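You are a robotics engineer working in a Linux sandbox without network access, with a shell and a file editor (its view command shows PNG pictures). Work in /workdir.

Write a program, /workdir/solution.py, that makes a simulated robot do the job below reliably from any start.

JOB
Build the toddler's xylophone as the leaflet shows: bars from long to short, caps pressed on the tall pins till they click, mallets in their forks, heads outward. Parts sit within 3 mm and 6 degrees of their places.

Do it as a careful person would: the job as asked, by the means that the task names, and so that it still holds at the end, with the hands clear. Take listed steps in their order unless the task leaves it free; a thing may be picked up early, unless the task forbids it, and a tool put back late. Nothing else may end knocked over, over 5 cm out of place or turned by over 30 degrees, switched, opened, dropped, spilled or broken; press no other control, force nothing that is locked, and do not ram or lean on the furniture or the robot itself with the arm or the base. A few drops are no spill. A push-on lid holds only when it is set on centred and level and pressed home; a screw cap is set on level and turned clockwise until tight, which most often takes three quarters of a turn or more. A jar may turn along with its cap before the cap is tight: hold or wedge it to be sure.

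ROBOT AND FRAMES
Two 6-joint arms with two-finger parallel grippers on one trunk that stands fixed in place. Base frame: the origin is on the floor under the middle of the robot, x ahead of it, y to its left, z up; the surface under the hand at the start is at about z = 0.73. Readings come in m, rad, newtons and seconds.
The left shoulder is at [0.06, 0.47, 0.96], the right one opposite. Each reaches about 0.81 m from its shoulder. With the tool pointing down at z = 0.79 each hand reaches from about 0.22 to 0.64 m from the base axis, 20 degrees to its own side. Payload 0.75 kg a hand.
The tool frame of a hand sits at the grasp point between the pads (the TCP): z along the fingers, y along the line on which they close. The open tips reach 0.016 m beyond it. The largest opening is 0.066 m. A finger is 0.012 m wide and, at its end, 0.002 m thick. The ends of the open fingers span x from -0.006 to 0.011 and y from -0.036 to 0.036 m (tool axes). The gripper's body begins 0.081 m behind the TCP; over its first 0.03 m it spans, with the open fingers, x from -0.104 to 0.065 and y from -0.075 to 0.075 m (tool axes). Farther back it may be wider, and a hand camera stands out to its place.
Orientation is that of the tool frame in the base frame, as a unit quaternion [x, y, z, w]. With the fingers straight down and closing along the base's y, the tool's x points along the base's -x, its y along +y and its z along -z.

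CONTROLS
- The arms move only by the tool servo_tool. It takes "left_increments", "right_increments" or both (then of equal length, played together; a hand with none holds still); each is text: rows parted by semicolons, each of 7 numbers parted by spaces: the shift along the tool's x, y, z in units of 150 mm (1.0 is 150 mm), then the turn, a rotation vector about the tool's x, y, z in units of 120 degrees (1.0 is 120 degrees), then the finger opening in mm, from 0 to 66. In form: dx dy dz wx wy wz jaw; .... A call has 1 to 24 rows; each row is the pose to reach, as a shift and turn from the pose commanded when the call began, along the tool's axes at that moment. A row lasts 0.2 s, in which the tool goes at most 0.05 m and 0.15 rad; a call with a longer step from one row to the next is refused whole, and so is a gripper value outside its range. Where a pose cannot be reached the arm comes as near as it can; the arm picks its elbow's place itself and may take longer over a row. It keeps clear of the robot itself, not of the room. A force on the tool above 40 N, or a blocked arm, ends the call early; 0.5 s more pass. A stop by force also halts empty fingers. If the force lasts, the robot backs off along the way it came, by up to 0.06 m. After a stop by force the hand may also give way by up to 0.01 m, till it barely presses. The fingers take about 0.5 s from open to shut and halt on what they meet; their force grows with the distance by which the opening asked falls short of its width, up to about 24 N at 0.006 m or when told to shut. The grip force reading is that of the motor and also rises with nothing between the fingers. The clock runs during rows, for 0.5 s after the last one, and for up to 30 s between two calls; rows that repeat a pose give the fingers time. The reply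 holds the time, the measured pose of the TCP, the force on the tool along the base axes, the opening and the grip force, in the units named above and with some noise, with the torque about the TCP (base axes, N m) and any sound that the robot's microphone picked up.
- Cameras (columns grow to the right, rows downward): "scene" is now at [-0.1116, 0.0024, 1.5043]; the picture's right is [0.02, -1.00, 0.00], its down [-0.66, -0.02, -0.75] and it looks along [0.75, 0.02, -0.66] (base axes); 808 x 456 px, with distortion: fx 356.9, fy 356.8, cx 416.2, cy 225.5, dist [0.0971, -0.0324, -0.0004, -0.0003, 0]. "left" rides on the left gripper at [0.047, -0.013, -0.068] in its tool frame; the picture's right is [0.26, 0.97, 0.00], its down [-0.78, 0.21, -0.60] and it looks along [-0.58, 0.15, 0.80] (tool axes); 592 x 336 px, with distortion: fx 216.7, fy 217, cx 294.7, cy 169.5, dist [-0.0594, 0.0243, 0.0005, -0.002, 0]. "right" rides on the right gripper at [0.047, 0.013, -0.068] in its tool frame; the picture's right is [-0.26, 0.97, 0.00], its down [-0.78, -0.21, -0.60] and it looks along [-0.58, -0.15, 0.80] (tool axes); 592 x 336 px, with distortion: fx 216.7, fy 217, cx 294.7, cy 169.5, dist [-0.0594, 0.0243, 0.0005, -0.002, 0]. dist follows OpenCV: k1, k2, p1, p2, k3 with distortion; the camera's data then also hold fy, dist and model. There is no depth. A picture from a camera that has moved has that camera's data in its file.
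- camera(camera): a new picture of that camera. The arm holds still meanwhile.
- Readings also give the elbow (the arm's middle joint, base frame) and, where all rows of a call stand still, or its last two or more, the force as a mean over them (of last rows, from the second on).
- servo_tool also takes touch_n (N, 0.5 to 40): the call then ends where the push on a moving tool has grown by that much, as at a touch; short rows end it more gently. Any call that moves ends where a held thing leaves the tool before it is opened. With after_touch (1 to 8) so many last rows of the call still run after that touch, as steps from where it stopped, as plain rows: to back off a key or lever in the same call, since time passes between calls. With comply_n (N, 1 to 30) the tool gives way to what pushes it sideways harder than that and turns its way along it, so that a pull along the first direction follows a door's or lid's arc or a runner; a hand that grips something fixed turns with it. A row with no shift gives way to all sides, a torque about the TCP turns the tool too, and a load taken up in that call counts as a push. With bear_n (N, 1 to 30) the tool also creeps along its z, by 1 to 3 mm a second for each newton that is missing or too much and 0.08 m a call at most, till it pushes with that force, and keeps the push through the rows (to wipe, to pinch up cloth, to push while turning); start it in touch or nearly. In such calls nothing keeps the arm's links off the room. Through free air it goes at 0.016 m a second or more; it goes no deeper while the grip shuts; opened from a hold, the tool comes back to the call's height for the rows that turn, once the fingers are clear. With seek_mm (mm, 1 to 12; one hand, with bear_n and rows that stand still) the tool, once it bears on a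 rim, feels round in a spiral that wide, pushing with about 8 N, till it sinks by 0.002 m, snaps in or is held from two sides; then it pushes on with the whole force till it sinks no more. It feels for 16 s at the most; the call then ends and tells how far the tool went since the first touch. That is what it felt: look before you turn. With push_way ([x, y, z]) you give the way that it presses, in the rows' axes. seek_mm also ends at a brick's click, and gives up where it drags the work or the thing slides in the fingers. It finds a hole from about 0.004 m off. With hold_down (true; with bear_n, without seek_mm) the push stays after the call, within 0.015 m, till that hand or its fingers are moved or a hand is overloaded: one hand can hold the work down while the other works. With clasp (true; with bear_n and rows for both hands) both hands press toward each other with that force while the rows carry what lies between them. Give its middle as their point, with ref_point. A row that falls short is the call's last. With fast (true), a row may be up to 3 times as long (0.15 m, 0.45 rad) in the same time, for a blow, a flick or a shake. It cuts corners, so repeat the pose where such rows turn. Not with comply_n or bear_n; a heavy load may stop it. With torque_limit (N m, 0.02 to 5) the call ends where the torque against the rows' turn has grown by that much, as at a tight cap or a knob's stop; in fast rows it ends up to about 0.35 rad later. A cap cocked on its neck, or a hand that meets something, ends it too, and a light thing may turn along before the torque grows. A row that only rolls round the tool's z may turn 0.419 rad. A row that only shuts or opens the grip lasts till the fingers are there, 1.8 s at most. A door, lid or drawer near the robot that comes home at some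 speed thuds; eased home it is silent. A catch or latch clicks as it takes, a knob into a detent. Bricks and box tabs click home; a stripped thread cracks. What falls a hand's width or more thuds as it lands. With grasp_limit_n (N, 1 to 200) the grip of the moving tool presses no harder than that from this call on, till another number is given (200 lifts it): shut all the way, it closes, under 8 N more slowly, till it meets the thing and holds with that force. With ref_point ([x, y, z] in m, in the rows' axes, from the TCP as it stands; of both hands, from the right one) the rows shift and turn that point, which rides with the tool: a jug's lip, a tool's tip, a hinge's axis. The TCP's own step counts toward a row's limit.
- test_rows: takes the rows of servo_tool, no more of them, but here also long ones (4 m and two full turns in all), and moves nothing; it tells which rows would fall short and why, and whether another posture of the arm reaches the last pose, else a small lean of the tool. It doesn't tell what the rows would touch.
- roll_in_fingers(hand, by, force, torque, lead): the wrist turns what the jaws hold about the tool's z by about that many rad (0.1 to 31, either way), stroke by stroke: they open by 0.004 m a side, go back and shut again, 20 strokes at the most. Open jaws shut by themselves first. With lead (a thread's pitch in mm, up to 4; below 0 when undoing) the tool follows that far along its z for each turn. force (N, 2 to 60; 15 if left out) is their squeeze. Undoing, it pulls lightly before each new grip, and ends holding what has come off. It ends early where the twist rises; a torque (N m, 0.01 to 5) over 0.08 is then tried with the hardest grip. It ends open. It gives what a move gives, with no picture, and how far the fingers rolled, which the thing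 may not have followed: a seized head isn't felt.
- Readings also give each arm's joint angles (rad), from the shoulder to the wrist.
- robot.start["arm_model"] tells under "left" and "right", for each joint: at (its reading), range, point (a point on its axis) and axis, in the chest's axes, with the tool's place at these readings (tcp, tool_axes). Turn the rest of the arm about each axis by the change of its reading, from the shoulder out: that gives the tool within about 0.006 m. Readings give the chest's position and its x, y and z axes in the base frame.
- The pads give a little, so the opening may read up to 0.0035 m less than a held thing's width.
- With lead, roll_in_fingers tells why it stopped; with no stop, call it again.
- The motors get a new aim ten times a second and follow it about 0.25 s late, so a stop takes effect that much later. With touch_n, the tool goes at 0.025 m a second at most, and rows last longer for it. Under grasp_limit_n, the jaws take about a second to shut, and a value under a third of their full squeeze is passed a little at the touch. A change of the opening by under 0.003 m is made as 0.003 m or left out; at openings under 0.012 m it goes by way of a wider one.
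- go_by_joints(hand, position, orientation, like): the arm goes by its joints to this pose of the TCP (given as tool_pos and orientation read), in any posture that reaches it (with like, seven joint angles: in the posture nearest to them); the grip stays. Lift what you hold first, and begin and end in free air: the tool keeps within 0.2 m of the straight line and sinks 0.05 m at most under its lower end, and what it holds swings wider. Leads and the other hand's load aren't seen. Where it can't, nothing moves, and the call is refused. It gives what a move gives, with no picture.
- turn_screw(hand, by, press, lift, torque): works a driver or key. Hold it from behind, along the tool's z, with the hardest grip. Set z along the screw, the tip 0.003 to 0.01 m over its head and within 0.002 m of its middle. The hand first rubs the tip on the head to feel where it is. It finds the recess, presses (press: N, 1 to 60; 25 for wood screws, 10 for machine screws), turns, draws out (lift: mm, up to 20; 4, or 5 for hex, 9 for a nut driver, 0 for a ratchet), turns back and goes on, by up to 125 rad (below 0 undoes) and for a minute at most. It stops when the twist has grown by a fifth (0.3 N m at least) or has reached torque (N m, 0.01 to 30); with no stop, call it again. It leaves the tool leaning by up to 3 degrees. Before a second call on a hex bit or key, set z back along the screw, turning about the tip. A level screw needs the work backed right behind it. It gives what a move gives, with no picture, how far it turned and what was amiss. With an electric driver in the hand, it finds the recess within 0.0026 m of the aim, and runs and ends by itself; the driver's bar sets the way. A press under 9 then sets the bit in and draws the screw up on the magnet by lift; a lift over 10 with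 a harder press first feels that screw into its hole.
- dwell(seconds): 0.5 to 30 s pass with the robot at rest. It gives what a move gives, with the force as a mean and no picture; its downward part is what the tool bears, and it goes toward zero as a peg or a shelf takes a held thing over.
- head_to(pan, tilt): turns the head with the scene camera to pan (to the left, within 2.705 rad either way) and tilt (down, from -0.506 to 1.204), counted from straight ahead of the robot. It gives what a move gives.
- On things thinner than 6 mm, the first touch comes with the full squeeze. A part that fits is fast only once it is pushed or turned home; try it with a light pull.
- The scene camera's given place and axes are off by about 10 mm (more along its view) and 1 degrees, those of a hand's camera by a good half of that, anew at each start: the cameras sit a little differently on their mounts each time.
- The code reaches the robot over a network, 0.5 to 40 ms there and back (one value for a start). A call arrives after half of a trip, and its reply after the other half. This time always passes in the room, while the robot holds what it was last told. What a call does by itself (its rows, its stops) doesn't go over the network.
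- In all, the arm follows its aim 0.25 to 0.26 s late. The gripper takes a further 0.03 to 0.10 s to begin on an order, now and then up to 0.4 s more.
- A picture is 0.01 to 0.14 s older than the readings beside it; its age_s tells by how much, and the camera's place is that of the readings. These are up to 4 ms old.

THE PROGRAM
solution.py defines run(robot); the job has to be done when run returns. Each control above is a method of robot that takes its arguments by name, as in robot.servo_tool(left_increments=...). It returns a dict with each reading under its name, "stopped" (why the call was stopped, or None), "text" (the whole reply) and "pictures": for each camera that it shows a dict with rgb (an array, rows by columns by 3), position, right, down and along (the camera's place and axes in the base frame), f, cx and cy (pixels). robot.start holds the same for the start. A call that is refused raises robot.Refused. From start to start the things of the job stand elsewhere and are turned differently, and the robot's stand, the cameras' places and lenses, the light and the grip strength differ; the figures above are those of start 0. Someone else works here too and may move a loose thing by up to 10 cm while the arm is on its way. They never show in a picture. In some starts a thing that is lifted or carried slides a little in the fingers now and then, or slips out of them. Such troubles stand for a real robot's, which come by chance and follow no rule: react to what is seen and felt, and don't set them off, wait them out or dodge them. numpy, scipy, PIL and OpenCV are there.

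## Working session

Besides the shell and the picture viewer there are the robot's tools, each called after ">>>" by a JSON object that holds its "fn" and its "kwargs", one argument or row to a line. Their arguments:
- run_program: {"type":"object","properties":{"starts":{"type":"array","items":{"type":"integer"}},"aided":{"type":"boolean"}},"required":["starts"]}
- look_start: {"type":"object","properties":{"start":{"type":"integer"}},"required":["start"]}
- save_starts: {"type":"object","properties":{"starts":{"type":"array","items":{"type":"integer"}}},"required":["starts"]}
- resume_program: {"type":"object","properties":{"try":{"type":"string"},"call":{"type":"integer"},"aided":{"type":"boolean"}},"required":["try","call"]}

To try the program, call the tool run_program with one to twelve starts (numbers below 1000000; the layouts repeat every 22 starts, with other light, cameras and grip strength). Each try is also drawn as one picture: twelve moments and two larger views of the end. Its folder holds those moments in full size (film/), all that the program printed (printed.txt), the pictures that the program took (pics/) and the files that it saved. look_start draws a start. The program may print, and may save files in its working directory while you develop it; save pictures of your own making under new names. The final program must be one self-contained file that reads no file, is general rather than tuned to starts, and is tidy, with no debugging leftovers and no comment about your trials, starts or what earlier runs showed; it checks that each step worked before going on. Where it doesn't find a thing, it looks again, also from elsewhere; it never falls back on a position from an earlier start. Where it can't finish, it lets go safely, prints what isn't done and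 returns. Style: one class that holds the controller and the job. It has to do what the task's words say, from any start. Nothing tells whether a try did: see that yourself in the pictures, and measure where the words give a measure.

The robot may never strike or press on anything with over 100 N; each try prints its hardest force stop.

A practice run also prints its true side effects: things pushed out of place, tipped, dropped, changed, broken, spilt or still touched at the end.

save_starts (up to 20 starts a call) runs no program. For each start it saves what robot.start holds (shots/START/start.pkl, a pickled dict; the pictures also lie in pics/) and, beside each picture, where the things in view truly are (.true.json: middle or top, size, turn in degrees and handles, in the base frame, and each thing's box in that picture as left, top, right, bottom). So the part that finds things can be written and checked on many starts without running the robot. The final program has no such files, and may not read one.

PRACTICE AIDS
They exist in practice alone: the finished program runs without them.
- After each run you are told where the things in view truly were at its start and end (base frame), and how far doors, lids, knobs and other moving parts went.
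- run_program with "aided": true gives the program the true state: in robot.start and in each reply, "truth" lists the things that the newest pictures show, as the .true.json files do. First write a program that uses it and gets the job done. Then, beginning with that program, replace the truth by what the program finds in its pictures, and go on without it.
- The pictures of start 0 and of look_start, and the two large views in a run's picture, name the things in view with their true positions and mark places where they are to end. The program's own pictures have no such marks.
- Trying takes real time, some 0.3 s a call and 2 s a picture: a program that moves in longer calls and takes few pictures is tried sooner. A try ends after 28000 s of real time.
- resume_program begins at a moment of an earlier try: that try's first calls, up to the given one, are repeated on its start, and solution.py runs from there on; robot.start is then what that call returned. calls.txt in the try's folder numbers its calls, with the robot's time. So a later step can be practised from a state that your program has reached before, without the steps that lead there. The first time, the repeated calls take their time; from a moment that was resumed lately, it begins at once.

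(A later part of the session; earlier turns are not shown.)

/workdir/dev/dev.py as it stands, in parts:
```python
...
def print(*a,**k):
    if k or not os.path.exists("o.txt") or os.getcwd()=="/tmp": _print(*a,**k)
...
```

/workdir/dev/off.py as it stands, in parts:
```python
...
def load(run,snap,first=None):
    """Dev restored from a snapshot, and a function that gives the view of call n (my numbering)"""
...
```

```bash
cd /workdir && cat src/g_job.py src/h_run.py
```

```text
    # ------------------------------------------------------------ taking and putting

    def make_room(self, hand):
        self.park(HANDS[1 - HANDS.index(hand)])

    def check_on(self, hand, part, slack):
        """Measures a part afresh that should be in the hand's sight. It may have been moved or be gone."""
        view, before = self.look(hand), self.where(part)
        moves = grid(np.linspace(-slack, slack, 15), np.linspace(-slack, slack, 15), (-3 * MM, 0, 3 * MM), (0, -3 * DEG, 3 * DEG))
        around = pose(about(EZ, moves[:, 3]) @ before[:3, :3], before[:3, 3] + moves[:, :3])
        guess = best_placements([view], part.outline, around, blur=2)[0]
        guess[2, 3] = before[2, 3]
        fit = self.measure(view, part, guess, self.blockers(part), (6, 4, 3, 2, 1.5, 1.5))
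        self.note("check", view, part, fit, before)
        part.seat, part.T = None, fit and fit.T
        if not fit:
            self.last_seen = before[:3, 3]
            self.find_parts([view])
        change = fit and to_twist(inv(before) @ fit.T)
        if not fit or length(change[:3]) > slack + 4 * MM or length(change[3:]) > 12 * DEG:
            raise Setback(f"the {part.name} isn't as it was")

    def study(self, part):
        """Measures a loose part from right above it."""
        hand, T = self.overlook(part.T[:3, 3], np.random.uniform(-0.8, 0.8), 0.1)
        self.make_room(hand)
        self.jaw[hand] = 66 * MM
        self.travel(hand, T)
        self.check_on(hand, part, 15 * MM)

    def way_from(self, part, place):
        """The route of a loose part, with the grip in which it is taken."""
        lowest = sorted(corners_of(moved(part.T, part.boxes))[0], key=lambda corner: corner[2])[:4]
        part.T = shift(z=max(0, min(self.floor(corner) - corner[2] for corner in lowest))) @ part.T
        takes = {hand: self.takes(hand, part) for hand in HANDS}
        route = self.route(part, place, {hand: (part.grips, takes[hand][0]) for hand in HANDS})
        return route, route and inv(part.T) @ takes[route.hand][1][route.grip]

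    def pick(self, part, place):
        """Grips a loose part in a way that suits the place it is bound for."""
        route, grip = self.way_from(part, place)
        if not route or route.cost > 8:
            self.study(part)
            route, grip = self.way_from(part, place)
        if not route:
            raise Setback(f"no hand can take the {part.name} there")
        T, hand, squared = part.T, route.hand, part.grips[route.grip]
        self.note("route", part, route, T @ grip)
        self.make_room(hand)
        self.jaw[hand] = min(width_in(part, grip) + JAW_SPARE, 66 * MM)
        self.travel(hand, shift(z=0.035) @ T @ grip @ shift(z=-0.03))
        self.check_on(hand, part, 12 * MM)
        hover = corners_of(moved(part.T, part.boxes))[..., 2].max() - apply(part.T @ grip, PAD)[2] + 10 * MM
        self.travel(hand, shift(z=hover + 8 * MM) @ part.T @ grip)
        for _ in range(3):
            self.land(hand, shift(z=hover) @ part.T @ grip, tolerance=1.2 * MM)
            self.check_on(hand, part, 4 * MM)
            if length((apply(self.tool(hand), PAD) - apply(part.T @ grip, PAD))[:2]) < 1.8 * MM:
                break
        short = self.lower_to(hand, apply(part.T @ grip, PAD)[2], step=2.5 * MM)
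        if short > 3.5 * MM:
            raise Setback(f"the fingers don't get down round the {part.name}")
        self.set_jaw(hand, 0)
        off = (apply(inv(part.T @ grip) @ self.tool(hand), PAD) - PAD) * [1, 0, 1]
        self.held[hand], part.in_hand, part.T = part, shift(*-off) @ inv(squared), None
        part.width, part.widest, part.failures = width_in(part, squared), width_in(part, grip), 0
        self.note("gripped", hand, part, short, off)
        self.check_grip(hand)
        self.rise(hand, 0.03)

    def check_grip(self, hand):
        """Makes sure by the opening that the part is between the fingers."""
        part = self.held[hand]
        if not part.width - 5 * MM < self.reading[hand + "_grip_width"] < part.widest + 3 * MM:
            self.last_seen = apply(self.tool(hand), PAD)
            self.let_go(hand)
            raise Setback(f"the {part.name} isn't in the grip")

    def let_go(self, hand):
        """Opens the fingers and lifts the hand off. Returns where the part was."""
        part = self.held[hand]
        T, self.held[hand], part.in_hand = self.tool(hand) @ part.in_hand, None, None
        self.set_jaw(hand, max(part.width, self.reading[hand + "_grip_width"]) + JAW_SPARE)
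        self.rise(hand, 0.035)
        return T

    def inspect(self, hand, frame=True):
        """Measures how the part sits in the fingers, and where the hand is over the frame."""
        self.check_grip(hand)
        part, view = self.held[hand], self.look(hand)
        own = SimpleNamespace(**{**vars(view), "T": self.camera_mount(hand)})

        def fitted(start, reaches=(2, 1.5, 1.5, 1.5)):
            pitch = 1.5 if part.kind == "mallet" else 4
            return fit_outline([own], part.outline, start, spread_in(start, (3, 1.5, 3), (1.5, pitch, 1.5)), reaches)

        def agreement(fit):
            return fit.count * fit.share

        fit = fitted(part.in_hand)
        if fit.share < 0.85:
            fit = max(fit, fitted(part.in_hand, (5, 4, 3, 2, 1.5, 1.5)), key=agreement)
        if fit.share < 0.85:
            slips = grid(np.arange(-14, 15, 2) * MM, [0], np.arange(-14, 15, 2) * MM, np.arange(-30, 31, 3) * DEG)
            around = pose(about(EY, slips[:, 3]), PAD + slips[:, :3]) @ shift(*-PAD) @ part.in_hand
            slipped = fitted(best_placements([own], part.outline, around, blur=1.5)[0], (3, 2, 1.5, 1.5))
            if slipped.share > max(0.65, fit.share + 0.1):
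                fit = max(fit, slipped, key=agreement)
        self.note("held", own, part, fit)
        if fit.share < 0.5 or fit.count < 15:
            raise Setback(f"the {part.name} can't be made out in the fingers")
        before, part.in_hand = part.in_hand, fit.T
        if part.kind == "cap" and cap_upset(own, fit.T):
            part.in_hand = fitted(fit.T @ UPSIDE_DOWN, (3, 2, 1.5, 1.5)).T
        if length(to_twist(inv(before) @ part.in_hand)[3:]) > 10 * DEG:
            raise Setback(f"the {part.name} has shifted in the fingers")
        self.doubt[self.FRAME_STATE, self.FRAME_STATE] += np.diag([0.3 * MM, 0.3 * MM, 0.05 * DEG]) ** 2
        if frame and not self.sight_frame(view):
            self.find_frame(hand)
            raise Setback("the frame isn't where it was")

    def misfit(self, hand, seat):
        """How far the held part's marks are from where the seat has them, and by what angle it leans."""
        part = self.held[hand]
        T, goal = self.tool(hand) @ part.in_hand, self.frame() @ seat
        axis = 0 if part.kind == "mallet" else 2
        return apply(T, part.marks) - apply(goal, part.marks), np.arccos(min(1, T[:3, axis] @ goal[:3, axis]))

    def line_up(self, hand, seat, hover, tolerance):
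        """Brings the held part to that height right above its seat."""
        part = self.held[hand]

        def goal():
            return shift(z=hover) @ self.frame() @ seat @ inv(part.in_hand)

        self.travel(hand, shift(z=0.014) @ goal())
        self.inspect(hand)
        for attempt in range(5):
            if leeway(self.joints_for(hand, goal())) < -0.03:
                raise Setback(f"the {part.name} doesn't reach its place in this grip")
            self.land(hand, goal(), apply(part.in_hand, part.marks), 0.7 * tolerance)
            self.inspect(hand)
            miss, lean = self.misfit(hand, seat)
            self.note("lined", miss, lean)
            if length(miss[:, :2]).max() < tolerance * (1 + 0.15 * attempt) and lean < 4 * DEG:
                return
        raise Setback(f"the {part.name} can't be lined up")

    def put_aside(self, hand, T):
        """Sets the held part down on the table."""
        part = self.held[hand]
        self.travel(hand, shift(z=0.025) @ T @ inv(part.in_hand))
        if part.failures < PATIENCE:
            self.inspect(hand, frame=False)
        self.land(hand, shift(z=8 * MM) @ T @ inv(part.in_hand))
        self.lower_to(hand, T[2, 3] - MM, part.in_hand[:3, 3])
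        there = self.let_go(hand)
        part.T = pose(T[:3, :3], np.r_[there[:2, 3], T[2, 3]])

    def put_bar(self, hand, place, seat):
        part = self.held[hand]
        self.line_up(hand, seat, TALL_PIN - RAIL_TOP + 4 * MM, 0.7 * MM)
        middle = part.in_hand[:3, 3]
        self.lower_to(hand, seat[2, 3] + 11 * MM, middle)
        self.inspect(hand)
        miss, lean = self.misfit(hand, seat)
        self.note("lined", miss, lean)
        if length(miss[:, :2]).max() > 2.2 * MM or miss[:, 2].max() > SHORT_PIN - RAIL_TOP - 1.5 * MM:
            raise Setback(f"the {part.name} doesn't go over its pins")
        self.lower_to(hand, seat[2, 3], part.in_hand[:3, 3], 2.5 * MM)

    def put_cap(self, hand, place, seat):
        part, on_tip = self.held[hand], TALL_PIN + CAP_HEIGHT / 2
        for _ in range(4):
            self.line_up(hand, seat, on_tip + 2 * MM - CAP_SEAT, 0.6 * MM)
            middle = part.in_hand[:3, 3]
            self.slide(hand, EZ * (on_tip - 5.5 * MM - apply(self.tool(hand), middle)[2]))
            self.note("entered", (apply(self.tool(hand), middle) - (self.frame() @ seat)[:3, 3]) * 1000)
            if apply(self.tool(hand), middle)[2] < on_tip - 2.5 * MM:
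                self.lower_to(hand, CAP_SEAT + 2 * MM, middle)
                return self.press(hand, place, (12, 18, 24, 30))
        raise Setback("the cap doesn't find its pin")

    def put_mallet(self, hand, place, seat):
        self.line_up(hand, seat, 18 * MM, 1.0 * MM)
        self.lower_to(hand, seat[2, 3], self.held[hand].in_hand[:3, 3])

    def deliver(self, hand, place):
        """Takes the held part to its place or, if this grip won't do for that, to a rest on the table."""
        part = self.held[hand]
        route = self.route(part, place, {hand: (inv(part.in_hand)[None], np.zeros(1))}, 50 * (part.failures >= PATIENCE))
        if route:
            self.note("route", part, route, route.T @ inv(part.in_hand))
        if not route or (route.final and part.failures > PATIENCE):
            return self.put_aside(hand, self.any_rest(hand))
        if not route.final:
            return self.put_aside(hand, route.T)
        seat = inv(self.frame()) @ route.T
        {"bar": self.put_bar, "cap": self.put_cap, "mallet": self.put_mallet}[part.kind](hand, place, seat)
        part.seat, place.part = seat, part
        self.let_go(hand)
        view = self.look(hand)
        self.sight_frame(view)
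        self.verify(view, place)

    def press_home(self, place):
        """Presses a cap that sits on its pin with the shut fingertips."""
        part, best = place.part, {}
        for hand in HANDS:
            costs, tools = self.holds(hand, part, self.where(part), part.grips, True, self.obstacles(part))
            best[hand] = costs.min(), tools[costs.argmin()][:3, :3]
        hand = min(HANDS, key=lambda hand: best[hand][0])

        def over(height):
            return pose(best[hand][1], self.where(part)[:3, 3] + (CAP_HEIGHT / 2 + height) * EZ) @ shift(*-TIP)

        self.make_room(hand)
        self.jaw[hand] = 0
        self.travel(hand, over(0.025))
        for tolerance in (np.inf, 0.8 * MM):
            if not self.sight_frame(self.look(hand)):
                self.find_frame(hand)
                raise Setback("the frame isn't where it was")
            self.land(hand, over(8 * MM), (TIP,), tolerance)
        self.lower_to(hand, apply(over(MM), TIP)[2], TIP)
        self.press(hand, place, (18, 26, 32, 37))
        self.rise(hand, 0.035)

    def verify(self, view, place):
        """Looks if a part sits in its place. Returns its pose as the view shows it, or None."""
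        part, T = place.part, self.where(place.part)
        fit = fit_outline([view], part.outline, T, spread_in(T, (2, 2, 1), (0.7, 0.7, 2)), (5, 3, 2, 1.5, 1.5), boxes=self.blockers(part))
        marks = apply(inv(self.frame()) @ fit.T, part.marks)
        misses = min((abs(ends - apply(place.seat, part.marks)) for ends in (marks, marks[::-1])), key=np.max)
        self.note("verify", view, part, fit, misses)
        seated = fit.share > 0.6 and length(misses[:, :2]).max() < 2.5 * MM and misses[:, 2].max() < 3.5 * MM
        place.done = place.clicked if part.kind == "cap" else seated
        if seated and part.kind == "bar" and length(view.T[:3, 3] - T[:3, 3]) < 0.16:
            part.seat = inv(self.frame()) @ flat(*fit.T[:2, 3], BAR_SEAT, heading(fit.T))
        return fit.T if fit.share > 0.6 else None

    # ------------------------------------------------------------ the job

    def part_for(self, place):
        """The loose part for a place: of like parts, the leftmost, as the places are filled from the left."""
        def loose():
            return [part for part in self.parts if part.T is not None and part.kind == place.kind and part.index in (None, place.index)]

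        self.search(loose, self.last_seen)
        if not loose():
            raise Setback(f"{place.name} can't be found")
        return max(loose(), key=lambda part: part.T[1, 3])

    def mend(self, place):
        """Takes a second look at a part that doesn't seem to be home, and presses it home or counts it as loose."""
        part = place.part
        hand, T = self.overlook(self.where(part)[:3, 3], np.random.uniform(-0.8, 0.8), 0.12)
        self.make_room(hand)
        self.jaw[hand] = 66 * MM
        view = self.look_from(hand, T)
        if not self.sight_frame(view):
            view = self.find_frame(hand)
        seen = self.verify(view, place)
        capped = part.kind == "bar" and any(other.kind == "cap" and other.index == place.index and other.part for other in self.places)
        if place.done or capped:
            return
        if part.kind == "cap" and seen is not None and length((seen - self.where(part))[:2, 3]) < 2.5 * MM:
            return self.press_home(place)
        self.last_seen = self.where(part)[:3, 3]
        part.T, part.seat, place.part = seen, None, None

    def recover(self):
        """Gets the hands off what they may touch, and sees what they still hold."""
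        for hand in HANDS:
            with suppress(Setback):
                if self.held[hand]:
                    self.held[hand].failures += 1
                    self.check_grip(hand)
                if self.tool(hand)[2, 3] < 0.08:
                    self.rise(hand, 0.03)

    def empty_hands(self):
        """Puts down what the hands hold."""
        for hand in HANDS:
            for _ in range(3):
                if self.held[hand]:
                    self.held[hand].failures = PATIENCE
                    try:
                        self.put_aside(hand, self.any_rest(hand))
                    except Setback:
                        self.recover()
            if self.held[hand]:
                with suppress(Setback):
                    self.let_go(hand)

    def fill(self, place):
        """Works at a place step by step, each step from the state that the last one left."""
        for _ in range(20):
            hand = next((hand for hand in HANDS if self.held[hand]), None)
            try:
                if hand:
                    self.deliver(hand, place)
                elif place.part:
                    self.mend(place)
                else:
                    self.pick(self.part_for(place), place)
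            except Setback as setback:
                print(f"{place.name}: {setback}")
                self.recover()
            if place.done:
                return
        self.empty_hands()

    def review(self):
        """Looks the xylophone over, each half with the nearer hand's camera."""
        for hand in HANDS:
            self.jaw[hand] = 66 * MM
            view = self.find_frame(hand)
            for place in self.places:
                if place.done and SIDE[hand] * place.seat[1, 3] > 0:
                    self.verify(view, place)

    def build(self):
        self.survey()
        for kind in ("bar", "cap", "mallet"):
            for _ in range(3):
                for place in self.places:
                    if place.kind == kind and not place.done and (kind != "cap" or self.places[place.index].done):
                        self.fill(place)
                self.review()
                if all(place.done for place in self.places if place.kind == kind):
                    break

    def run(self):
        try:
            self.build()
        except Setback as setback:
            print(f"Giving up: {setback}")
        finally:
            self.empty_hands()
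            for hand in HANDS:
                with suppress(Setback):
                    self.park(hand)
        undone = [place.name for place in self.places if not place.done]
        print("Not done: " + ", ".join(undone) if undone else "The xylophone is built.")


def run(robot):
    XylophoneBuilder(robot).run()
```

```bash
cd /workdir && cat dev/dev.py dev/x9.py dev/x8.py dev/off.py dev/t16.py dev/sub.py dev/mk.sh; nproc; ls runs | tail -20
```

```text
import pickle, time, os, traceback, sys
_print=print
def print(*a,**k):
    if k or not os.path.exists("o.txt") or os.getcwd()=="/tmp": _print(*a,**k)
np.set_printoptions(linewidth=200,suppress=True,precision=1)
def show(T): x=to_twist(T); return np.r_[x[:3]*1000,np.degrees(x[3:])]
def pose_text(T):
    z=T[:3,2]; return '%s az %.0f tilt %.0f xz %.2f'%(T[:3,3]*1000,np.degrees(np.arctan2(z[1],z[0])),np.degrees(np.arccos(-z[2])),T[2,0])
def draw(v,outs,k=2,boxes=()):
    im=cv2.resize(np.uint8(np.clip(v.image[:,:,::-1],0,255)),None,fx=k,fy=k,interpolation=cv2.INTER_CUBIC)
    c,_=cv2.findContours(cv2.resize(v.free,None,fx=k,fy=k,interpolation=0),cv2.RETR_LIST,cv2.CHAIN_APPROX_NONE); cv2.drawContours(im,c,-1,(255,0,255),1)
    for o,T in outs:
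        r,p,n=traced(v,o,T,boxes)
        for u in p[in_sight(v,p)]: cv2.circle(im,tuple(np.int32(np.round(((u+.5)*k-.5)*16))),16,(0,255,0),-1,cv2.LINE_AA,4)
    return im
class Dev(XylophoneBuilder):
    def __init__(s,r):
        s.log=[]; s.out=open('o.txt','w'); s.n=0; s.t0=time.time(); os.makedirs('d',exist_ok=True); super().__init__(r)
    def say(s,*a): print(s.n,'%.0f'%s.reading['clock'],*a,file=s.out); s.out.flush()
    def call(s,c,**k):
        t=time.time(); r=super().call(c,**k); s.n+=1
        s.log.append((c,k,{a:b for a,b in r.items() if a!='pictures'},{h:s.command[h].copy() for h in HANDS},time.time()-t))
        if r.get('stopped'): s.say('STOPPED',c,r['stopped'])
        for key in r:
            if not(key.startswith(('left','right','chest','head')) or key.startswith('stop') or key in('text','clock','pictures','taken','truth')): s.say('KEY',key,r[key])
        return r
    def look(s,h):
        v=super().look(h); v.n=s.n; v.truth=getattr(s,'truth',None); return v
    def pic(s,tag,v,outs,boxes=()):
        cv2.imwrite('d/%03d_%s.jpg'%(v.n,tag),draw(v,outs,2,boxes))
    def note(s,what,*a):
        if what=='frame':
            v,f=a; s.say('  frame',v.n,'%.2f %d'%(f.share,f.count),s.state[30:]*[1e3,1e3,57.3],'corr',(apply(s.correction[v.hand],v.T[:3,3]-.1*EZ)-v.T[:3,3]+.1*EZ)*1000,'sd',np.sqrt(np.diag(f.covariance))[:3]*1000)
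            if s.parts[0].seat is not None or any(s.held.values()): s.pic('frame',v,[(partial(frame_outline,[p.part for p in s.places if p.done]),s.frame())],s.blockers())
        elif what=='found': p,f=a; s.say('found',p.name,show(f.T),'%.2f %d'%(f.share,f.count))
        elif what=='route': p,r,T=a; s.say('route',p.name,r.hand,'final' if r.final else 'rest '+str(show(r.T)),'cost %.2f'%r.cost,pose_text(T),'lee %.2f'%leeway(s.joints_for(r.hand,T)))
        elif what=='check':
            v,p,f,b=a; s.say('  check',p.name,f and '%s d %s %.2f %d'%(show(f.T),(f.T-b)[:3,3]*1000,f.share,f.count)); s.pic('check',v,[(p.outline,f.T if f else b)])
        elif what=='gripped': h,p,short,off=a; s.say('  gripped w %.1f short %.1f'%(s.reading[h+'_grip_width']*1000,short*1000),off*1000)
        elif what=='held': v,p,f=a; s.say('  held d',(f.T-p.in_hand)[:3,3]*1000,np.degrees(Rotation.from_matrix(f.T[:3,:3]@p.in_hand[:3,:3].T).as_rotvec()),'%.2f %d'%(f.share,f.count)); s.pic('held',v,[(p.outline,f.T)])
        elif what=='lined': s.say('  lined',(a[0]*1000).ravel(),'%.1f'%np.degrees(a[1]))
        elif what=='verify': v,p,f,m=a; s.say('  verify',p.name,(m*1000).ravel(),'%.2f %d'%(f.share,f.count)); s.pic('verify',v,[(p.outline,f.T)])
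        else: s.say(what,*a)
    def snapshot(s,name):
        d={k:v for k,v in vars(s).items() if k not in('robot','out','log','reading','t0')}; K=('outline','grips','costs'); o=[[getattr(p,k) for k in K] for p in s.parts]
        for p in s.parts: p.outline=p.grips=p.costs=None
        os.makedirs('s',exist_ok=True); pickle.dump(d,open('s/%s_%d.pkl'%(name,s.n),'wb'))
        for p,f in zip(s.parts,o): p.outline,p.grips,p.costs=f
    def fill(s,place):
        s.snapshot('fill'); super().fill(place); s.say('DONE' if place.done else 'FAILED',place.name)
        s.fails=getattr(s,'fails',0)+(not place.done)
        if s.fails>=getattr(s,'most',2): raise ZeroDivisionError
    def recover(s):
        s.say('SETBACK',sys.exc_info()[1]); super().recover(); s.snapshot('setback')
    def review(s): s.say('REVIEW'); super().review(); s.say('undone',[p.name for p in s.places if p.part and not p.done])
    def restore(s,path):
        d=pickle.load(open(path,'rb')); fresh=s.parts; vars(s).update(d)
        for p,f in zip(s.parts,fresh):
            for k,v in vars(f).items():
                if k in('tumbles','outline','grips','costs','symmetries','rests','marks','boxes') or not hasattr(p,k): setattr(p,k,v)
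        for p,f in zip(s.places,new_places()):
            for k,v in vars(f).items():
                if k=='seat' or not hasattr(p,k): setattr(p,k,v)
    def save(s): pickle.dump(s.log,open('log.pkl','wb')); s.say('real %.0f s, in calls %.0f s'%(time.time()-s.t0,sum(l[4] for l in s.log)))
def run(robot):
    s=Dev(robot)
    try: s.run()
    except ZeroDivisionError: pass
    except Exception: s.say('EXC',traceback.format_exc()); _print('EXC')
    finally: s.save(); _print('undone',sum(not p.done for p in s.places))
def run(robot):
    s=Dev(robot)
    try:
        s.restore('/workdir/runs/014_start0/cap_362.pkl')
        for place in s.places[8:]:
            if place.name=='the left mallet': s.snapshot('caps')
            s.fill(place); s.say('DONE' if place.done else 'FAILED',place.name)
            if not place.done: break
        s.review(); s.say([p.name for p in s.places if not p.done])
        for h in HANDS: s.park(h)
    finally: s.save()
exec(open('/workdir/dev/main.py').read())
exec(open('/workdir/dev/dev.py').read())
import sys,glob,json
sys.path.insert(0,'/workdir/dev'); from sheet import sheet
def replay(run,cls=XylophoneBuilder):
    L=pickle.load(open(run+'/log.pkl','rb')); s=cls(SimpleNamespace(start=L[0][2])); V=[]
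    for i,l in enumerate(L):
        if 'left_tool_pos' in l[2]: s.reading=l[2]
        if l[0]=='camera' and l[1]['camera']!='scene':
            s.robot.camera=lambda camera:l[2]; v=s.look(l[1]['camera']); v.n=i+1; V.append(v)
    return s,V
from PIL import Image
def load(run,snap,first=None):
    """Dev restored from a snapshot, and a function that gives the view of call n (my numbering)"""
    L=pickle.load(open(run+'/log.pkl','rb')); snap=os.path.abspath(snap); run=os.path.abspath(run); cwd=os.getcwd(); os.chdir('/tmp')
    s=Dev(SimpleNamespace(start=[x[2] for x in L if 'left_tool_pos' in x[2]][-1])); s.restore(snap); os.chdir(cwd)
    last=int([l for l in open(run+'/o.txt')][-1].split()[0]); n0=last-len(L)
    cams=[n0+i+1 for i,l in enumerate(L) if l[0]=='camera']
    files=sorted(glob.glob(run+'/pics/*.png'),key=lambda f:int(os.path.basename(f).split('_')[0]))[-len(cams):]
    def view(n):
        l=L[n-n0-1]; f=files[cams.index(n)]; h=l[1]['camera']; assert h in f
        p=json.load(open(f[:-3]+'json')); p['rgb']=np.array(Image.open(f))[...,:3]
        s.reading=[x[2] for x in L[:n-n0] if 'left_tool_pos' in x[2]][-1]; s.robot.camera=lambda camera:{**l[2],'pictures':{h:p}}; s.robot.Refused=ValueError
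        v=s.look(h); v.n=n; return v
    s.L=L; s.n0=n0; s.cams=cams
    return s,view
exec(open('/workdir/dev/off.py').read())
VERB=0
def setup(S):
    st=pickle.load(open('shots/%d/start.pkl'%S,'rb')); s=XylophoneBuilder(SimpleNamespace(start=st))
    th=json.load(open('shots/%d/pics/000_scene.true.json'%S))['things']; caps=s.parts[8:16]; ms=s.parts[16:]
    for t in th:
        c=np.array(t['centre'])-[0,0,MAT_HEIGHT]; n=t['name']
        if 'frame' in n: s.state[30:]=[.517,c[1],0]; s.mat=box(shift(.55,c[1],TABLE/2),[.170,.46,-TABLE/2]); s.furniture=[TRUNK_PLATE,leaflet_box(s.mat),box(shift(.5,c[1]+.62,0.01),[.09,.09,.02]),box(shift(.5,c[1]+.62,0.01),[.07,.07,.06])]
    for t in th:
        c=np.array(t['centre'])-[0,0,MAT_HEIGHT]; n=t['name']
        if 'bar' in n: s.parts[BAR_NAMES.index(n.split()[0])].T=flat(c[0],c[1],s.floor(c)+BAR_THICKNESS/2,(t['yaw']+90)*DEG)
        if 'bar' in n:
            p=s.parts[BAR_NAMES.index(n.split()[0])]; W=s.ways_to_lie(p,p.T,p.T[:3,3]+[0,0,10]); p.T=min(W,key=lambda T:abs(np.degrees(np.arccos(min(1,T[2,2])))-t['tilt'])/3+abs(T[2,3]-c[2])*1000)
            if VERB and t['tilt']: print('tilt',t['tilt'],np.degrees(np.arccos(p.T[2,2])),c[2]*1000,p.T[2,3]*1000)
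        if 'cap' in n: caps.pop().T=shift(c[0],c[1],c[2])@pose(about(EY,0 if t['tilt']<45 else np.pi/2 if t['tilt']<135 else np.pi),[0,0,0])
    for m,g in zip(ms,(1,-1)):
        m.T=s.frame()@flat(.1585,g*HEAD_Y,FORK_SEAT,g*np.pi/2)
        for y in FORK_Y: s.furniture+=moved(s.frame(),fork_boxes(.1585,g*y,0))
    return s
if __name__=='__main__':
  for S in map(int,sys.argv[1:]):
    s=setup(S); print('START',S); nc=sum(p.T is not None for p in s.parts[8:16]); tt=time.time()
    for place in s.places:
        loose=[p for p in s.parts if p.T is not None and p.kind==place.kind and p.index in(None,place.index)]
        if place.kind=='cap' and place.index in (1,3,6)[:8-nc] or not loose: continue
        part=max(loose,key=lambda p:p.T[1,3]); txt=''; t=time.time()
        for leg in range(4):
            holds={h:s.takes(h,part) for h in HANDS}
            try: r=s.route(part,place,{h:(part.grips,holds[h][0]) for h in HANDS})
            except Setback as e: txt+=str(e); break
            a=holds[r.hand][1][r.grip]; b=r.T@part.grips[r.grip]
            f=lambda T:'(%.0f,%.0f az%.0f t%.0f l%.2f)'%(T[0,3]*1e3,T[1,3]*1e3,np.degrees(np.arctan2(T[1,2],T[0,2])),np.degrees(np.arccos(-T[2,2]))*np.sign(T[2,0]),leeway(s.joints_for(r.hand,T)))
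            txt+=' %s %.1f %s%s>%s'%(r.hand[0],r.cost,f(a),'sk%.0f u%.0f'%(np.degrees(np.arcsin((inv(part.T)@a)[0,1])),1000*apply(part.grips[r.grip],PAD)[0]) if part.kind=='bar' else '',f(b))
            if r.final: part.T=None; part.seat=inv(s.frame())@r.T; break
            part.T=r.T
        print('  ',part.name[:6],'%.1fs'%(time.time()-t),txt)
def sub(f,a,b,n=1):
    f={'A':'src/a_geometry.py','B':'src/b_models.py','C':'src/c_vision.py','D':'src/d_control.py','E':'src/e_survey.py','F':'src/f_plan.py','G':'src/g_job.py','H':'src/h_run.py'}.get(f,f)
    f='/workdir/'+f; s=open(f).read(); assert s.count(a)>=1,(f,a); assert n==0 or s.count(a)==1,('many',f,a); open(f,'w').write(s.replace(a,b))
def between(f,a,b,new):
    f={'A':'src/a_geometry.py','B':'src/b_models.py','C':'src/c_vision.py','D':'src/d_control.py','E':'src/e_survey.py','F':'src/f_plan.py','G':'src/g_job.py','H':'src/h_run.py'}.get(f,f)
    f='/workdir/'+f; s=open(f).read(); i=s.index(a); j=s.index(b,i+1) if b else len(s); open(f,'w').write(s[:i]+new+s[j:])
#!/bin/bash
# builds solution.py from src/, with optional dev tails
cd /workdir; cat src/*.py > dev/main.py; cat dev/main.py "$@" > solution.py; python3 -m py_compile solution.py && wc -l solution.py
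2
010_start0
011_start0
012_start0
013_start0
014_start0
014_start13
015_start0
016_start0
017_start0
018_start0
019_start0
020_start0
021_start1
021_start11
021_start12
021_start2
021_start21
021_start4
021_start5
021_start7
```

```bash
cd /workdir && cat > /tmp/g.py <<'E'
import pickle,glob,collections,re
for f in sorted(glob.glob('runs/021_*/log.pkl')):
    L=pickle.load(open(f,'rb'))
    print(f,len(L))
    for i,l in enumerate(L):
        t=l[2].get('text','')
        if 'out of reach' in t or 'short' in t or l[2].get('stopped'):
            print('  ',i+1,l[0],[k for k in l[1]], l[2].get('stopped'), t[:330].replace('\n',' | '))
E
python3 /tmp/g.py | cut -c1-520 | head -60
```

```text
runs/021_start1/log.pkl 395
   50 servo_tool ['right_increments', 'fast'] None clock: 96.8 | left_tool_pos: [0.3575, 0.3509, 0.998] | left_orientation: [0.967, 0.04, 0.253, -0.01] | left_contact_force: [1.6, -0.4, -0.7] | left_torque: [-0.02, 0.0, -0.01] | left_grip_width: 0.066 | left_gripper_force: 0.1 | left_joint angles: [0.565, -0.358, 0.0, 2.232, -0.391, 0.885, -2.304] | left_elbow: [0.018, 0.497, 1.262] | right_tool_
   52 servo_tool ['right_increments', 'fast'] None clock: 99.0 | left_tool_pos: [0.3575, 0.3509, 0.998] | left_orientation: [0.967, 0.04, 0.253, -0.01] | left_contact_force: [0.0, -0.9, 0.0] | left_torque: [0.02, 0.01, -0.01] | left_grip_width: 0.066 | left_gripper_force: 0.0 | left_joint angles: [0.565, -0.358, 0.0, 2.232, -0.391, 0.885, -2.304] | left_elbow: [0.018, 0.497, 1.262] | right_tool_p
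   53 servo_tool ['right_increments', 'fast'] None clock: 99.9 | left_tool_pos: [0.3574, 0.3509, 0.9981] | left_orientation: [0.967, 0.04, 0.253, -0.01] | left_contact_force: [-0.2, -1.1, 0.3] | left_torque: [-0.01, -0.01, -0.01] | left_grip_width: 0.066 | left_gripper_force: 0.0 | left_joint angles: [0.565, -0.358, 0.0, 2.232, -0.391, 0.885, -2.304] | left_elbow: [0.018, 0.497, 1.262] | right_to
   54 servo_tool ['right_increments', 'fast'] None clock: 100.9 | left_tool_pos: [0.3574, 0.3509, 0.9981] | left_orientation: [0.967, 0.04, 0.253, -0.01] | left_contact_force: [0.7, 0.3, -1.3] | left_torque: [-0.01, -0.03, 0.01] | left_grip_width: 0.066 | left_gripper_force: 0.0 | left_joint angles: [0.565, -0.358, 0.0, 2.232, -0.391, 0.885, -2.304] | left_elbow: [0.018, 0.497, 1.262] | right_too
   55 servo_tool ['right_increments', 'fast'] None clock: 101.8 | left_tool_pos: [0.3574, 0.3509, 0.9981] | left_orientation: [0.967, 0.04, 0.253, -0.01] | left_contact_force: [-0.1, -0.1, 0.1] | left_torque: [0.05, -0.01, 0.0] | left_grip_width: 0.066 | left_gripper_force: 0.0 | left_joint angles: [0.565, -0.36, 0.0, 2.232, -0.391, 0.885, -2.304] | left_elbow: [0.018, 0.497, 1.262] | right_tool_
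   56 servo_tool ['right_increments', 'fast'] None clock: 102.7 | left_tool_pos: [0.3574, 0.3509, 0.9981] | left_orientation: [0.967, 0.04, 0.253, -0.01] | left_contact_force: [-0.4, -0.8, -0.5] | left_torque: [-0.01, 0.01, 0.02] | left_grip_width: 0.066 | left_gripper_force: 0.0 | left_joint angles: [0.565, -0.36, 0.0, 2.232, -0.391, 0.885, -2.304] | left_elbow: [0.018, 0.497, 1.262] | right_too
   57 servo_tool ['right_increments', 'fast'] None clock: 103.7 | left_tool_pos: [0.3574, 0.3509, 0.9981] | left_orientation: [0.967, 0.04, 0.253, -0.01] | left_contact_force: [0.5, -0.3, 0.2] | left_torque: [-0.02, -0.05, 0.03] | left_grip_width: 0.066 | left_gripper_force: 0.1 | left_joint angles: [0.565, -0.36, 0.0, 2.232, -0.391, 0.885, -2.304] | left_elbow: [0.018, 0.497, 1.262] | right_tool
   119 servo_tool ['right_increments', 'fast'] stopped in row 2 (right hand): the force on the tool passed its limit at 43 N (the readings are from after the stop); the commanded pose is now the measured one clock: 241.8 | left_tool_pos: [0.3571, 0.3509, 0.9985] | left_orientation: [0.967, 0.039, 0.253, -0.009] | left_contact_force: [-0.5, 0.0, -0.1] | left_torque: [-0.03, -0.01, -0.01] | left_grip_width: 0.066 | left_gripper_force: 0.0 | left_joint angles: [0.565, -0.36, 0.0, 2.232, -0.391, 0.885, -2.306] | left_e
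runs/021_start11/log.pkl 750
   593 servo_tool ['right_increments', 'fast'] stopped in row 8 (right hand): the held thing left the tool; the commanded pose is now the measured one clock: 950.5 | left_tool_pos: [0.3589, 0.35, 0.9957] | left_orientation: [0.965, 0.098, 0.242, 0.029] | left_contact_force: [0.9, 0.0, -0.2] | left_torque: [0.01, 0.01, 0.0] | left_grip_width: 0.0253 | left_gripper_force: 0.0 | left_joint angles: [0.524, -0.36, 0.0, 2.236, -0.307, 0.852, -2.262] | left_elbow: [0.0172, 0.4952, 1.2619] | right_tool
runs/021_start12/log.pkl 689
runs/021_start2/log.pkl 638
   542 servo_tool ['right_increments', 'fast'] stopped in row 2 (right hand): the force on the tool passed its limit at 40 N (the readings are from after the stop); the commanded pose is now the measured one clock: 898.0 | left_tool_pos: [0.3555, 0.3545, 0.996] | left_orientation: [0.968, 0.031, 0.25, -0.017] | left_contact_force: [0.1, -0.1, -0.7] | left_torque: [0.0, 0.01, 0.01] | left_grip_width: 0.0246 | left_gripper_force: 0.1 | left_joint angles: [0.56, -0.363, 0.0, 2.241, -0.393, 0.888, -2.325] | left_elbow:
runs/021_start21/log.pkl 816
runs/021_start4/log.pkl 902
   822 servo_tool ['right_increments', 'fast'] None clock: 1611.3 | left_tool_pos: [0.3638, 0.3529, 0.9989] | left_orientation: [0.962, 0.051, 0.268, -0.016] | left_contact_force: [0.2, 0.0, -0.8] | left_torque: [-0.02, 0.02, -0.01] | left_grip_width: 0.0657 | left_gripper_force: 0.0 | left_joint angles: [0.569, -0.349, 0.0, 2.232, -0.442, 0.867, -2.246] | left_elbow: [0.021, 0.4951, 1.262] | righ
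   823 servo_tool ['right_increments', 'fast'] None clock: 1613.2 | left_tool_pos: [0.3638, 0.3529, 0.9989] | left_orientation: [0.962, 0.051, 0.268, -0.016] | left_contact_force: [-0.1, -0.5, -0.1] | left_torque: [-0.02, 0.02, 0.02] | left_grip_width: 0.0657 | left_gripper_force: 0.1 | left_joint angles: [0.569, -0.349, 0.0, 2.232, -0.442, 0.867, -2.246] | left_elbow: [0.021, 0.4951, 1.262] | rig
   824 servo_tool ['right_increments', 'fast'] None clock: 1614.0 | left_tool_pos: [0.3638, 0.3529, 0.9989] | left_orientation: [0.962, 0.051, 0.268, -0.016] | left_contact_force: [0.0, 0.5, 0.2] | left_torque: [0.02, 0.0, 0.01] | left_grip_width: 0.0657 | left_gripper_force: 0.0 | left_joint angles: [0.569, -0.349, 0.0, 2.232, -0.442, 0.867, -2.246] | left_elbow: [0.021, 0.4951, 1.262] | right_to
   825 servo_tool ['right_increments', 'fast'] None clock: 1614.9 | left_tool_pos: [0.3638, 0.3529, 0.9989] | left_orientation: [0.962, 0.051, 0.268, -0.016] | left_contact_force: [0.6, -0.6, -0.1] | left_torque: [-0.02, 0.03, 0.02] | left_grip_width: 0.0657 | left_gripper_force: 0.1 | left_joint angles: [0.569, -0.349, 0.0, 2.232, -0.442, 0.867, -2.246] | left_elbow: [0.021, 0.4951, 1.262] | righ
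   826 servo_tool ['right_increments', 'fast'] None clock: 1615.8 | left_tool_pos: [0.3638, 0.3529, 0.9989] | left_orientation: [0.962, 0.051, 0.268, -0.016] | left_contact_force: [0.2, -0.4, 1.0] | left_torque: [-0.01, 0.03, 0.01] | left_grip_width: 0.0657 | left_gripper_force: 0.0 | left_joint angles: [0.569, -0.349, 0.0, 2.232, -0.442, 0.867, -2.246] | left_elbow: [0.021, 0.4951, 1.262] | right
   827 servo_tool ['right_increments', 'fast'] None clock: 1616.8 | left_tool_pos: [0.3638, 0.3529, 0.9989] | left_orientation: [0.962, 0.051, 0.268, -0.016] | left_contact_force: [1.1, -0.6, 0.1] | left_torque: [0.0, -0.05, -0.02] | left_grip_width: 0.0657 | left_gripper_force: 0.0 | left_joint angles: [0.569, -0.349, 0.0, 2.232, -0.442, 0.867, -2.246] | left_elbow: [0.021, 0.4951, 1.262] | right
   829 servo_tool ['right_increments', 'fast'] None clock: 1619.1 | left_tool_pos: [0.3638, 0.3529, 0.9989] | left_orientation: [0.962, 0.051, 0.268, -0.016] | left_contact_force: [-0.4, -0.2, -0.2] | left_torque: [0.0, 0.02, 0.0] | left_grip_width: 0.0657 | left_gripper_force: 0.0 | left_joint angles: [0.569, -0.349, 0.0, 2.232, -0.442, 0.867, -2.246] | left_elbow: [0.021, 0.4951, 1.262] | right_
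runs/021_start5/log.pkl 657
runs/021_start7/log.pkl 665
   52 servo_tool ['right_increments', 'fast'] stopped in row 5 (right hand): the held thing left the tool; the commanded pose is now the measured one clock: 90.8 | left_tool_pos: [0.3576, 0.3495, 0.9974] | left_orientation: [0.966, 0.04, 0.255, -0.011] | left_contact_force: [-0.3, 0.3, -0.4] | left_torque: [0.01, 0.0, -0.04] | left_grip_width: 0.0659 | left_gripper_force: 0.0 | left_joint angles: [0.574, -0.356, 0.0, 2.234, -0.401, 0.881, -2.286] | left_elbow: [0.0188, 0.496, 1.262] | right_to
```

```bash
cd /workdir && grep "SETBACK\|FAILED\|STOPPED\|undone\|EXC\|real\|thud\|pop" runs/021_*/o.txt | grep -v "undone \[\]" | cut -c1-170 | grep -v "start1/"
```

```text
runs/021_start11/o.txt:85 139 SETBACK the orange bar isn't as it was
runs/021_start11/o.txt:593 950 STOPPED servo_tool stopped in row 8 (right hand): the held thing left the tool; the commanded pose is now the measured one
runs/021_start11/o.txt:593 950 SETBACK a move was cut short: stopped in row 8 (right hand): the held thing left the tool; the commanded pose is now the measured one
runs/021_start11/o.txt:703 1146 SETBACK the frame isn't where it was
runs/021_start11/o.txt:709 1164 SETBACK the frame isn't where it was
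runs/021_start11/o.txt:717 1186 SETBACK the frame isn't where it was
runs/021_start11/o.txt:750 1252 real 1351 s, in calls 1273 s
runs/021_start12/o.txt:282 462 undone ['the pink bar']
runs/021_start12/o.txt:290 473 undone ['the pink bar']
runs/021_start12/o.txt:298 484 undone ['the pink bar']
runs/021_start12/o.txt:554 865 undone ['the pink bar']
runs/021_start12/o.txt:560 874 undone ['the pink bar']
runs/021_start12/o.txt:566 884 undone ['the pink bar']
runs/021_start12/o.txt:606 961 SETBACK the frame isn't where it was
runs/021_start12/o.txt:612 980 SETBACK the frame isn't where it was
runs/021_start12/o.txt:618 998 SETBACK the frame isn't where it was
runs/021_start12/o.txt:643 1058 SETBACK the frame isn't where it was
runs/021_start12/o.txt:649 1074 SETBACK the frame isn't where it was
runs/021_start12/o.txt:655 1090 SETBACK the frame isn't where it was
runs/021_start12/o.txt:688 1156 undone ['the pink bar']
runs/021_start12/o.txt:689 1158 real 1259 s, in calls 1151 s
runs/021_start2/o.txt:41 73 SETBACK the red bar isn't as it was
runs/021_start2/o.txt:44 77 SETBACK the red bar isn't as it was
runs/021_start2/o.txt:542 898 STOPPED servo_tool stopped in row 2 (right hand): the force on the tool passed its limit at 40 N (the readings are from after the stop); the
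runs/021_start2/o.txt:542 898 SETBACK a move was cut short: stopped in row 2 (right hand): the force on the tool passed its limit at 40 N (the readings are from after the
runs/021_start2/o.txt:621 1041 undone ['the right mallet']
runs/021_start2/o.txt:629 1052 undone ['the right mallet']
runs/021_start2/o.txt:637 1064 undone ['the right mallet']
runs/021_start2/o.txt:638 1066 real 1158 s, in calls 1081 s
runs/021_start21/o.txt:102 181 SETBACK the orange bar isn't in the grip
runs/021_start21/o.txt:125 226 SETBACK the orange bar isn't as it was
runs/021_start21/o.txt:140 254 SETBACK the orange bar isn't as it was
runs/021_start21/o.txt:393 674 undone ['the pink bar']
runs/021_start21/o.txt:734 1237 undone ['the pink bar']
runs/021_start21/o.txt:770 1308 SETBACK the frame isn't where it was
runs/021_start21/o.txt:776 1326 SETBACK the frame isn't where it was
runs/021_start21/o.txt:782 1345 SETBACK the frame isn't where it was
runs/021_start21/o.txt:815 1416 undone ['the pink bar']
runs/021_start21/o.txt:816 1419 real 1499 s, in calls 1394 s
runs/021_start4/o.txt:169 292 SETBACK no hand can take the teal bar there
runs/021_start4/o.txt:171 296 SETBACK no hand can take the teal bar there
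runs/021_start4/o.txt:572 961 undone ['the pink bar']
runs/021_start4/o.txt:612 1038 SETBACK the frame isn't where it was
runs/021_start4/o.txt:618 1056 SETBACK the frame isn't where it was
runs/021_start4/o.txt:624 1074 SETBACK the frame isn't where it was
runs/021_start4/o.txt:651 1136 SETBACK the frame isn't where it was
runs/021_start4/o.txt:659 1155 SETBACK the frame isn't where it was
runs/021_start4/o.txt:673 1186 SETBACK the frame isn't where it was
runs/021_start4/o.txt:714 1278 SETBACK the frame isn't where it was
runs/021_start4/o.txt:728 1306 SETBACK the mallet isn't as it was
runs/021_start4/o.txt:743 1333 SETBACK the frame isn't where it was
runs/021_start4/o.txt:749 1350 SETBACK the frame isn't where it was
runs/021_start4/o.txt:755 1366 SETBACK the frame isn't where it was
runs/021_start4/o.txt:760 1386 FAILED the right mallet
runs/021_start4/o.txt:766 1395 undone ['the pink bar']
runs/021_start4/o.txt:780 1429 SETBACK the frame isn't where it was
runs/021_start4/o.txt:786 1445 SETBACK the frame isn't where it was
runs/021_start4/o.txt:792 1462 SETBACK the frame isn't where it was
runs/021_start4/o.txt:809 1528 SETBACK the frame isn't where it was
runs/021_start4/o.txt:813 1535 SETBACK the frame isn't where it was
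runs/021_start4/o.txt:817 1542 SETBACK the frame isn't where it was
runs/021_start4/o.txt:821 1578 SETBACK the frame isn't where it was
runs/021_start4/o.txt:832 1630 SETBACK the mallet isn't as it was
runs/021_start4/o.txt:853 1674 SETBACK the frame isn't where it was
runs/021_start4/o.txt:861 1692 SETBACK the frame isn't where it was
runs/021_start4/o.txt:867 1709 SETBACK the frame isn't where it was
runs/021_start4/o.txt:901 1784 undone ['the pink bar']
runs/021_start4/o.txt:902 1786 real 2077 s, in calls 1694 s
runs/021_start5/o.txt:657 1116 real 1180 s, in calls 1105 s
runs/021_start7/o.txt:52 91 STOPPED servo_tool stopped in row 5 (right hand): the held thing left the tool; the commanded pose is now the measured one
runs/021_start7/o.txt:52 91 SETBACK a move was cut short: stopped in row 5 (right hand): the held thing left the tool; the commanded pose is now the measured one
runs/021_start7/o.txt:576 986 undone ['the pink bar']
runs/021_start7/o.txt:614 1060 SETBACK the frame isn't where it was
runs/021_start7/o.txt:620 1078 SETBACK the frame isn't where it was
runs/021_start7/o.txt:626 1096 SETBACK the frame isn't where it was
runs/021_start7/o.txt:664 1175 undone ['the pink bar']
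runs/021_start7/o.txt:665 1178 real 1273 s, in calls 1187 s
```

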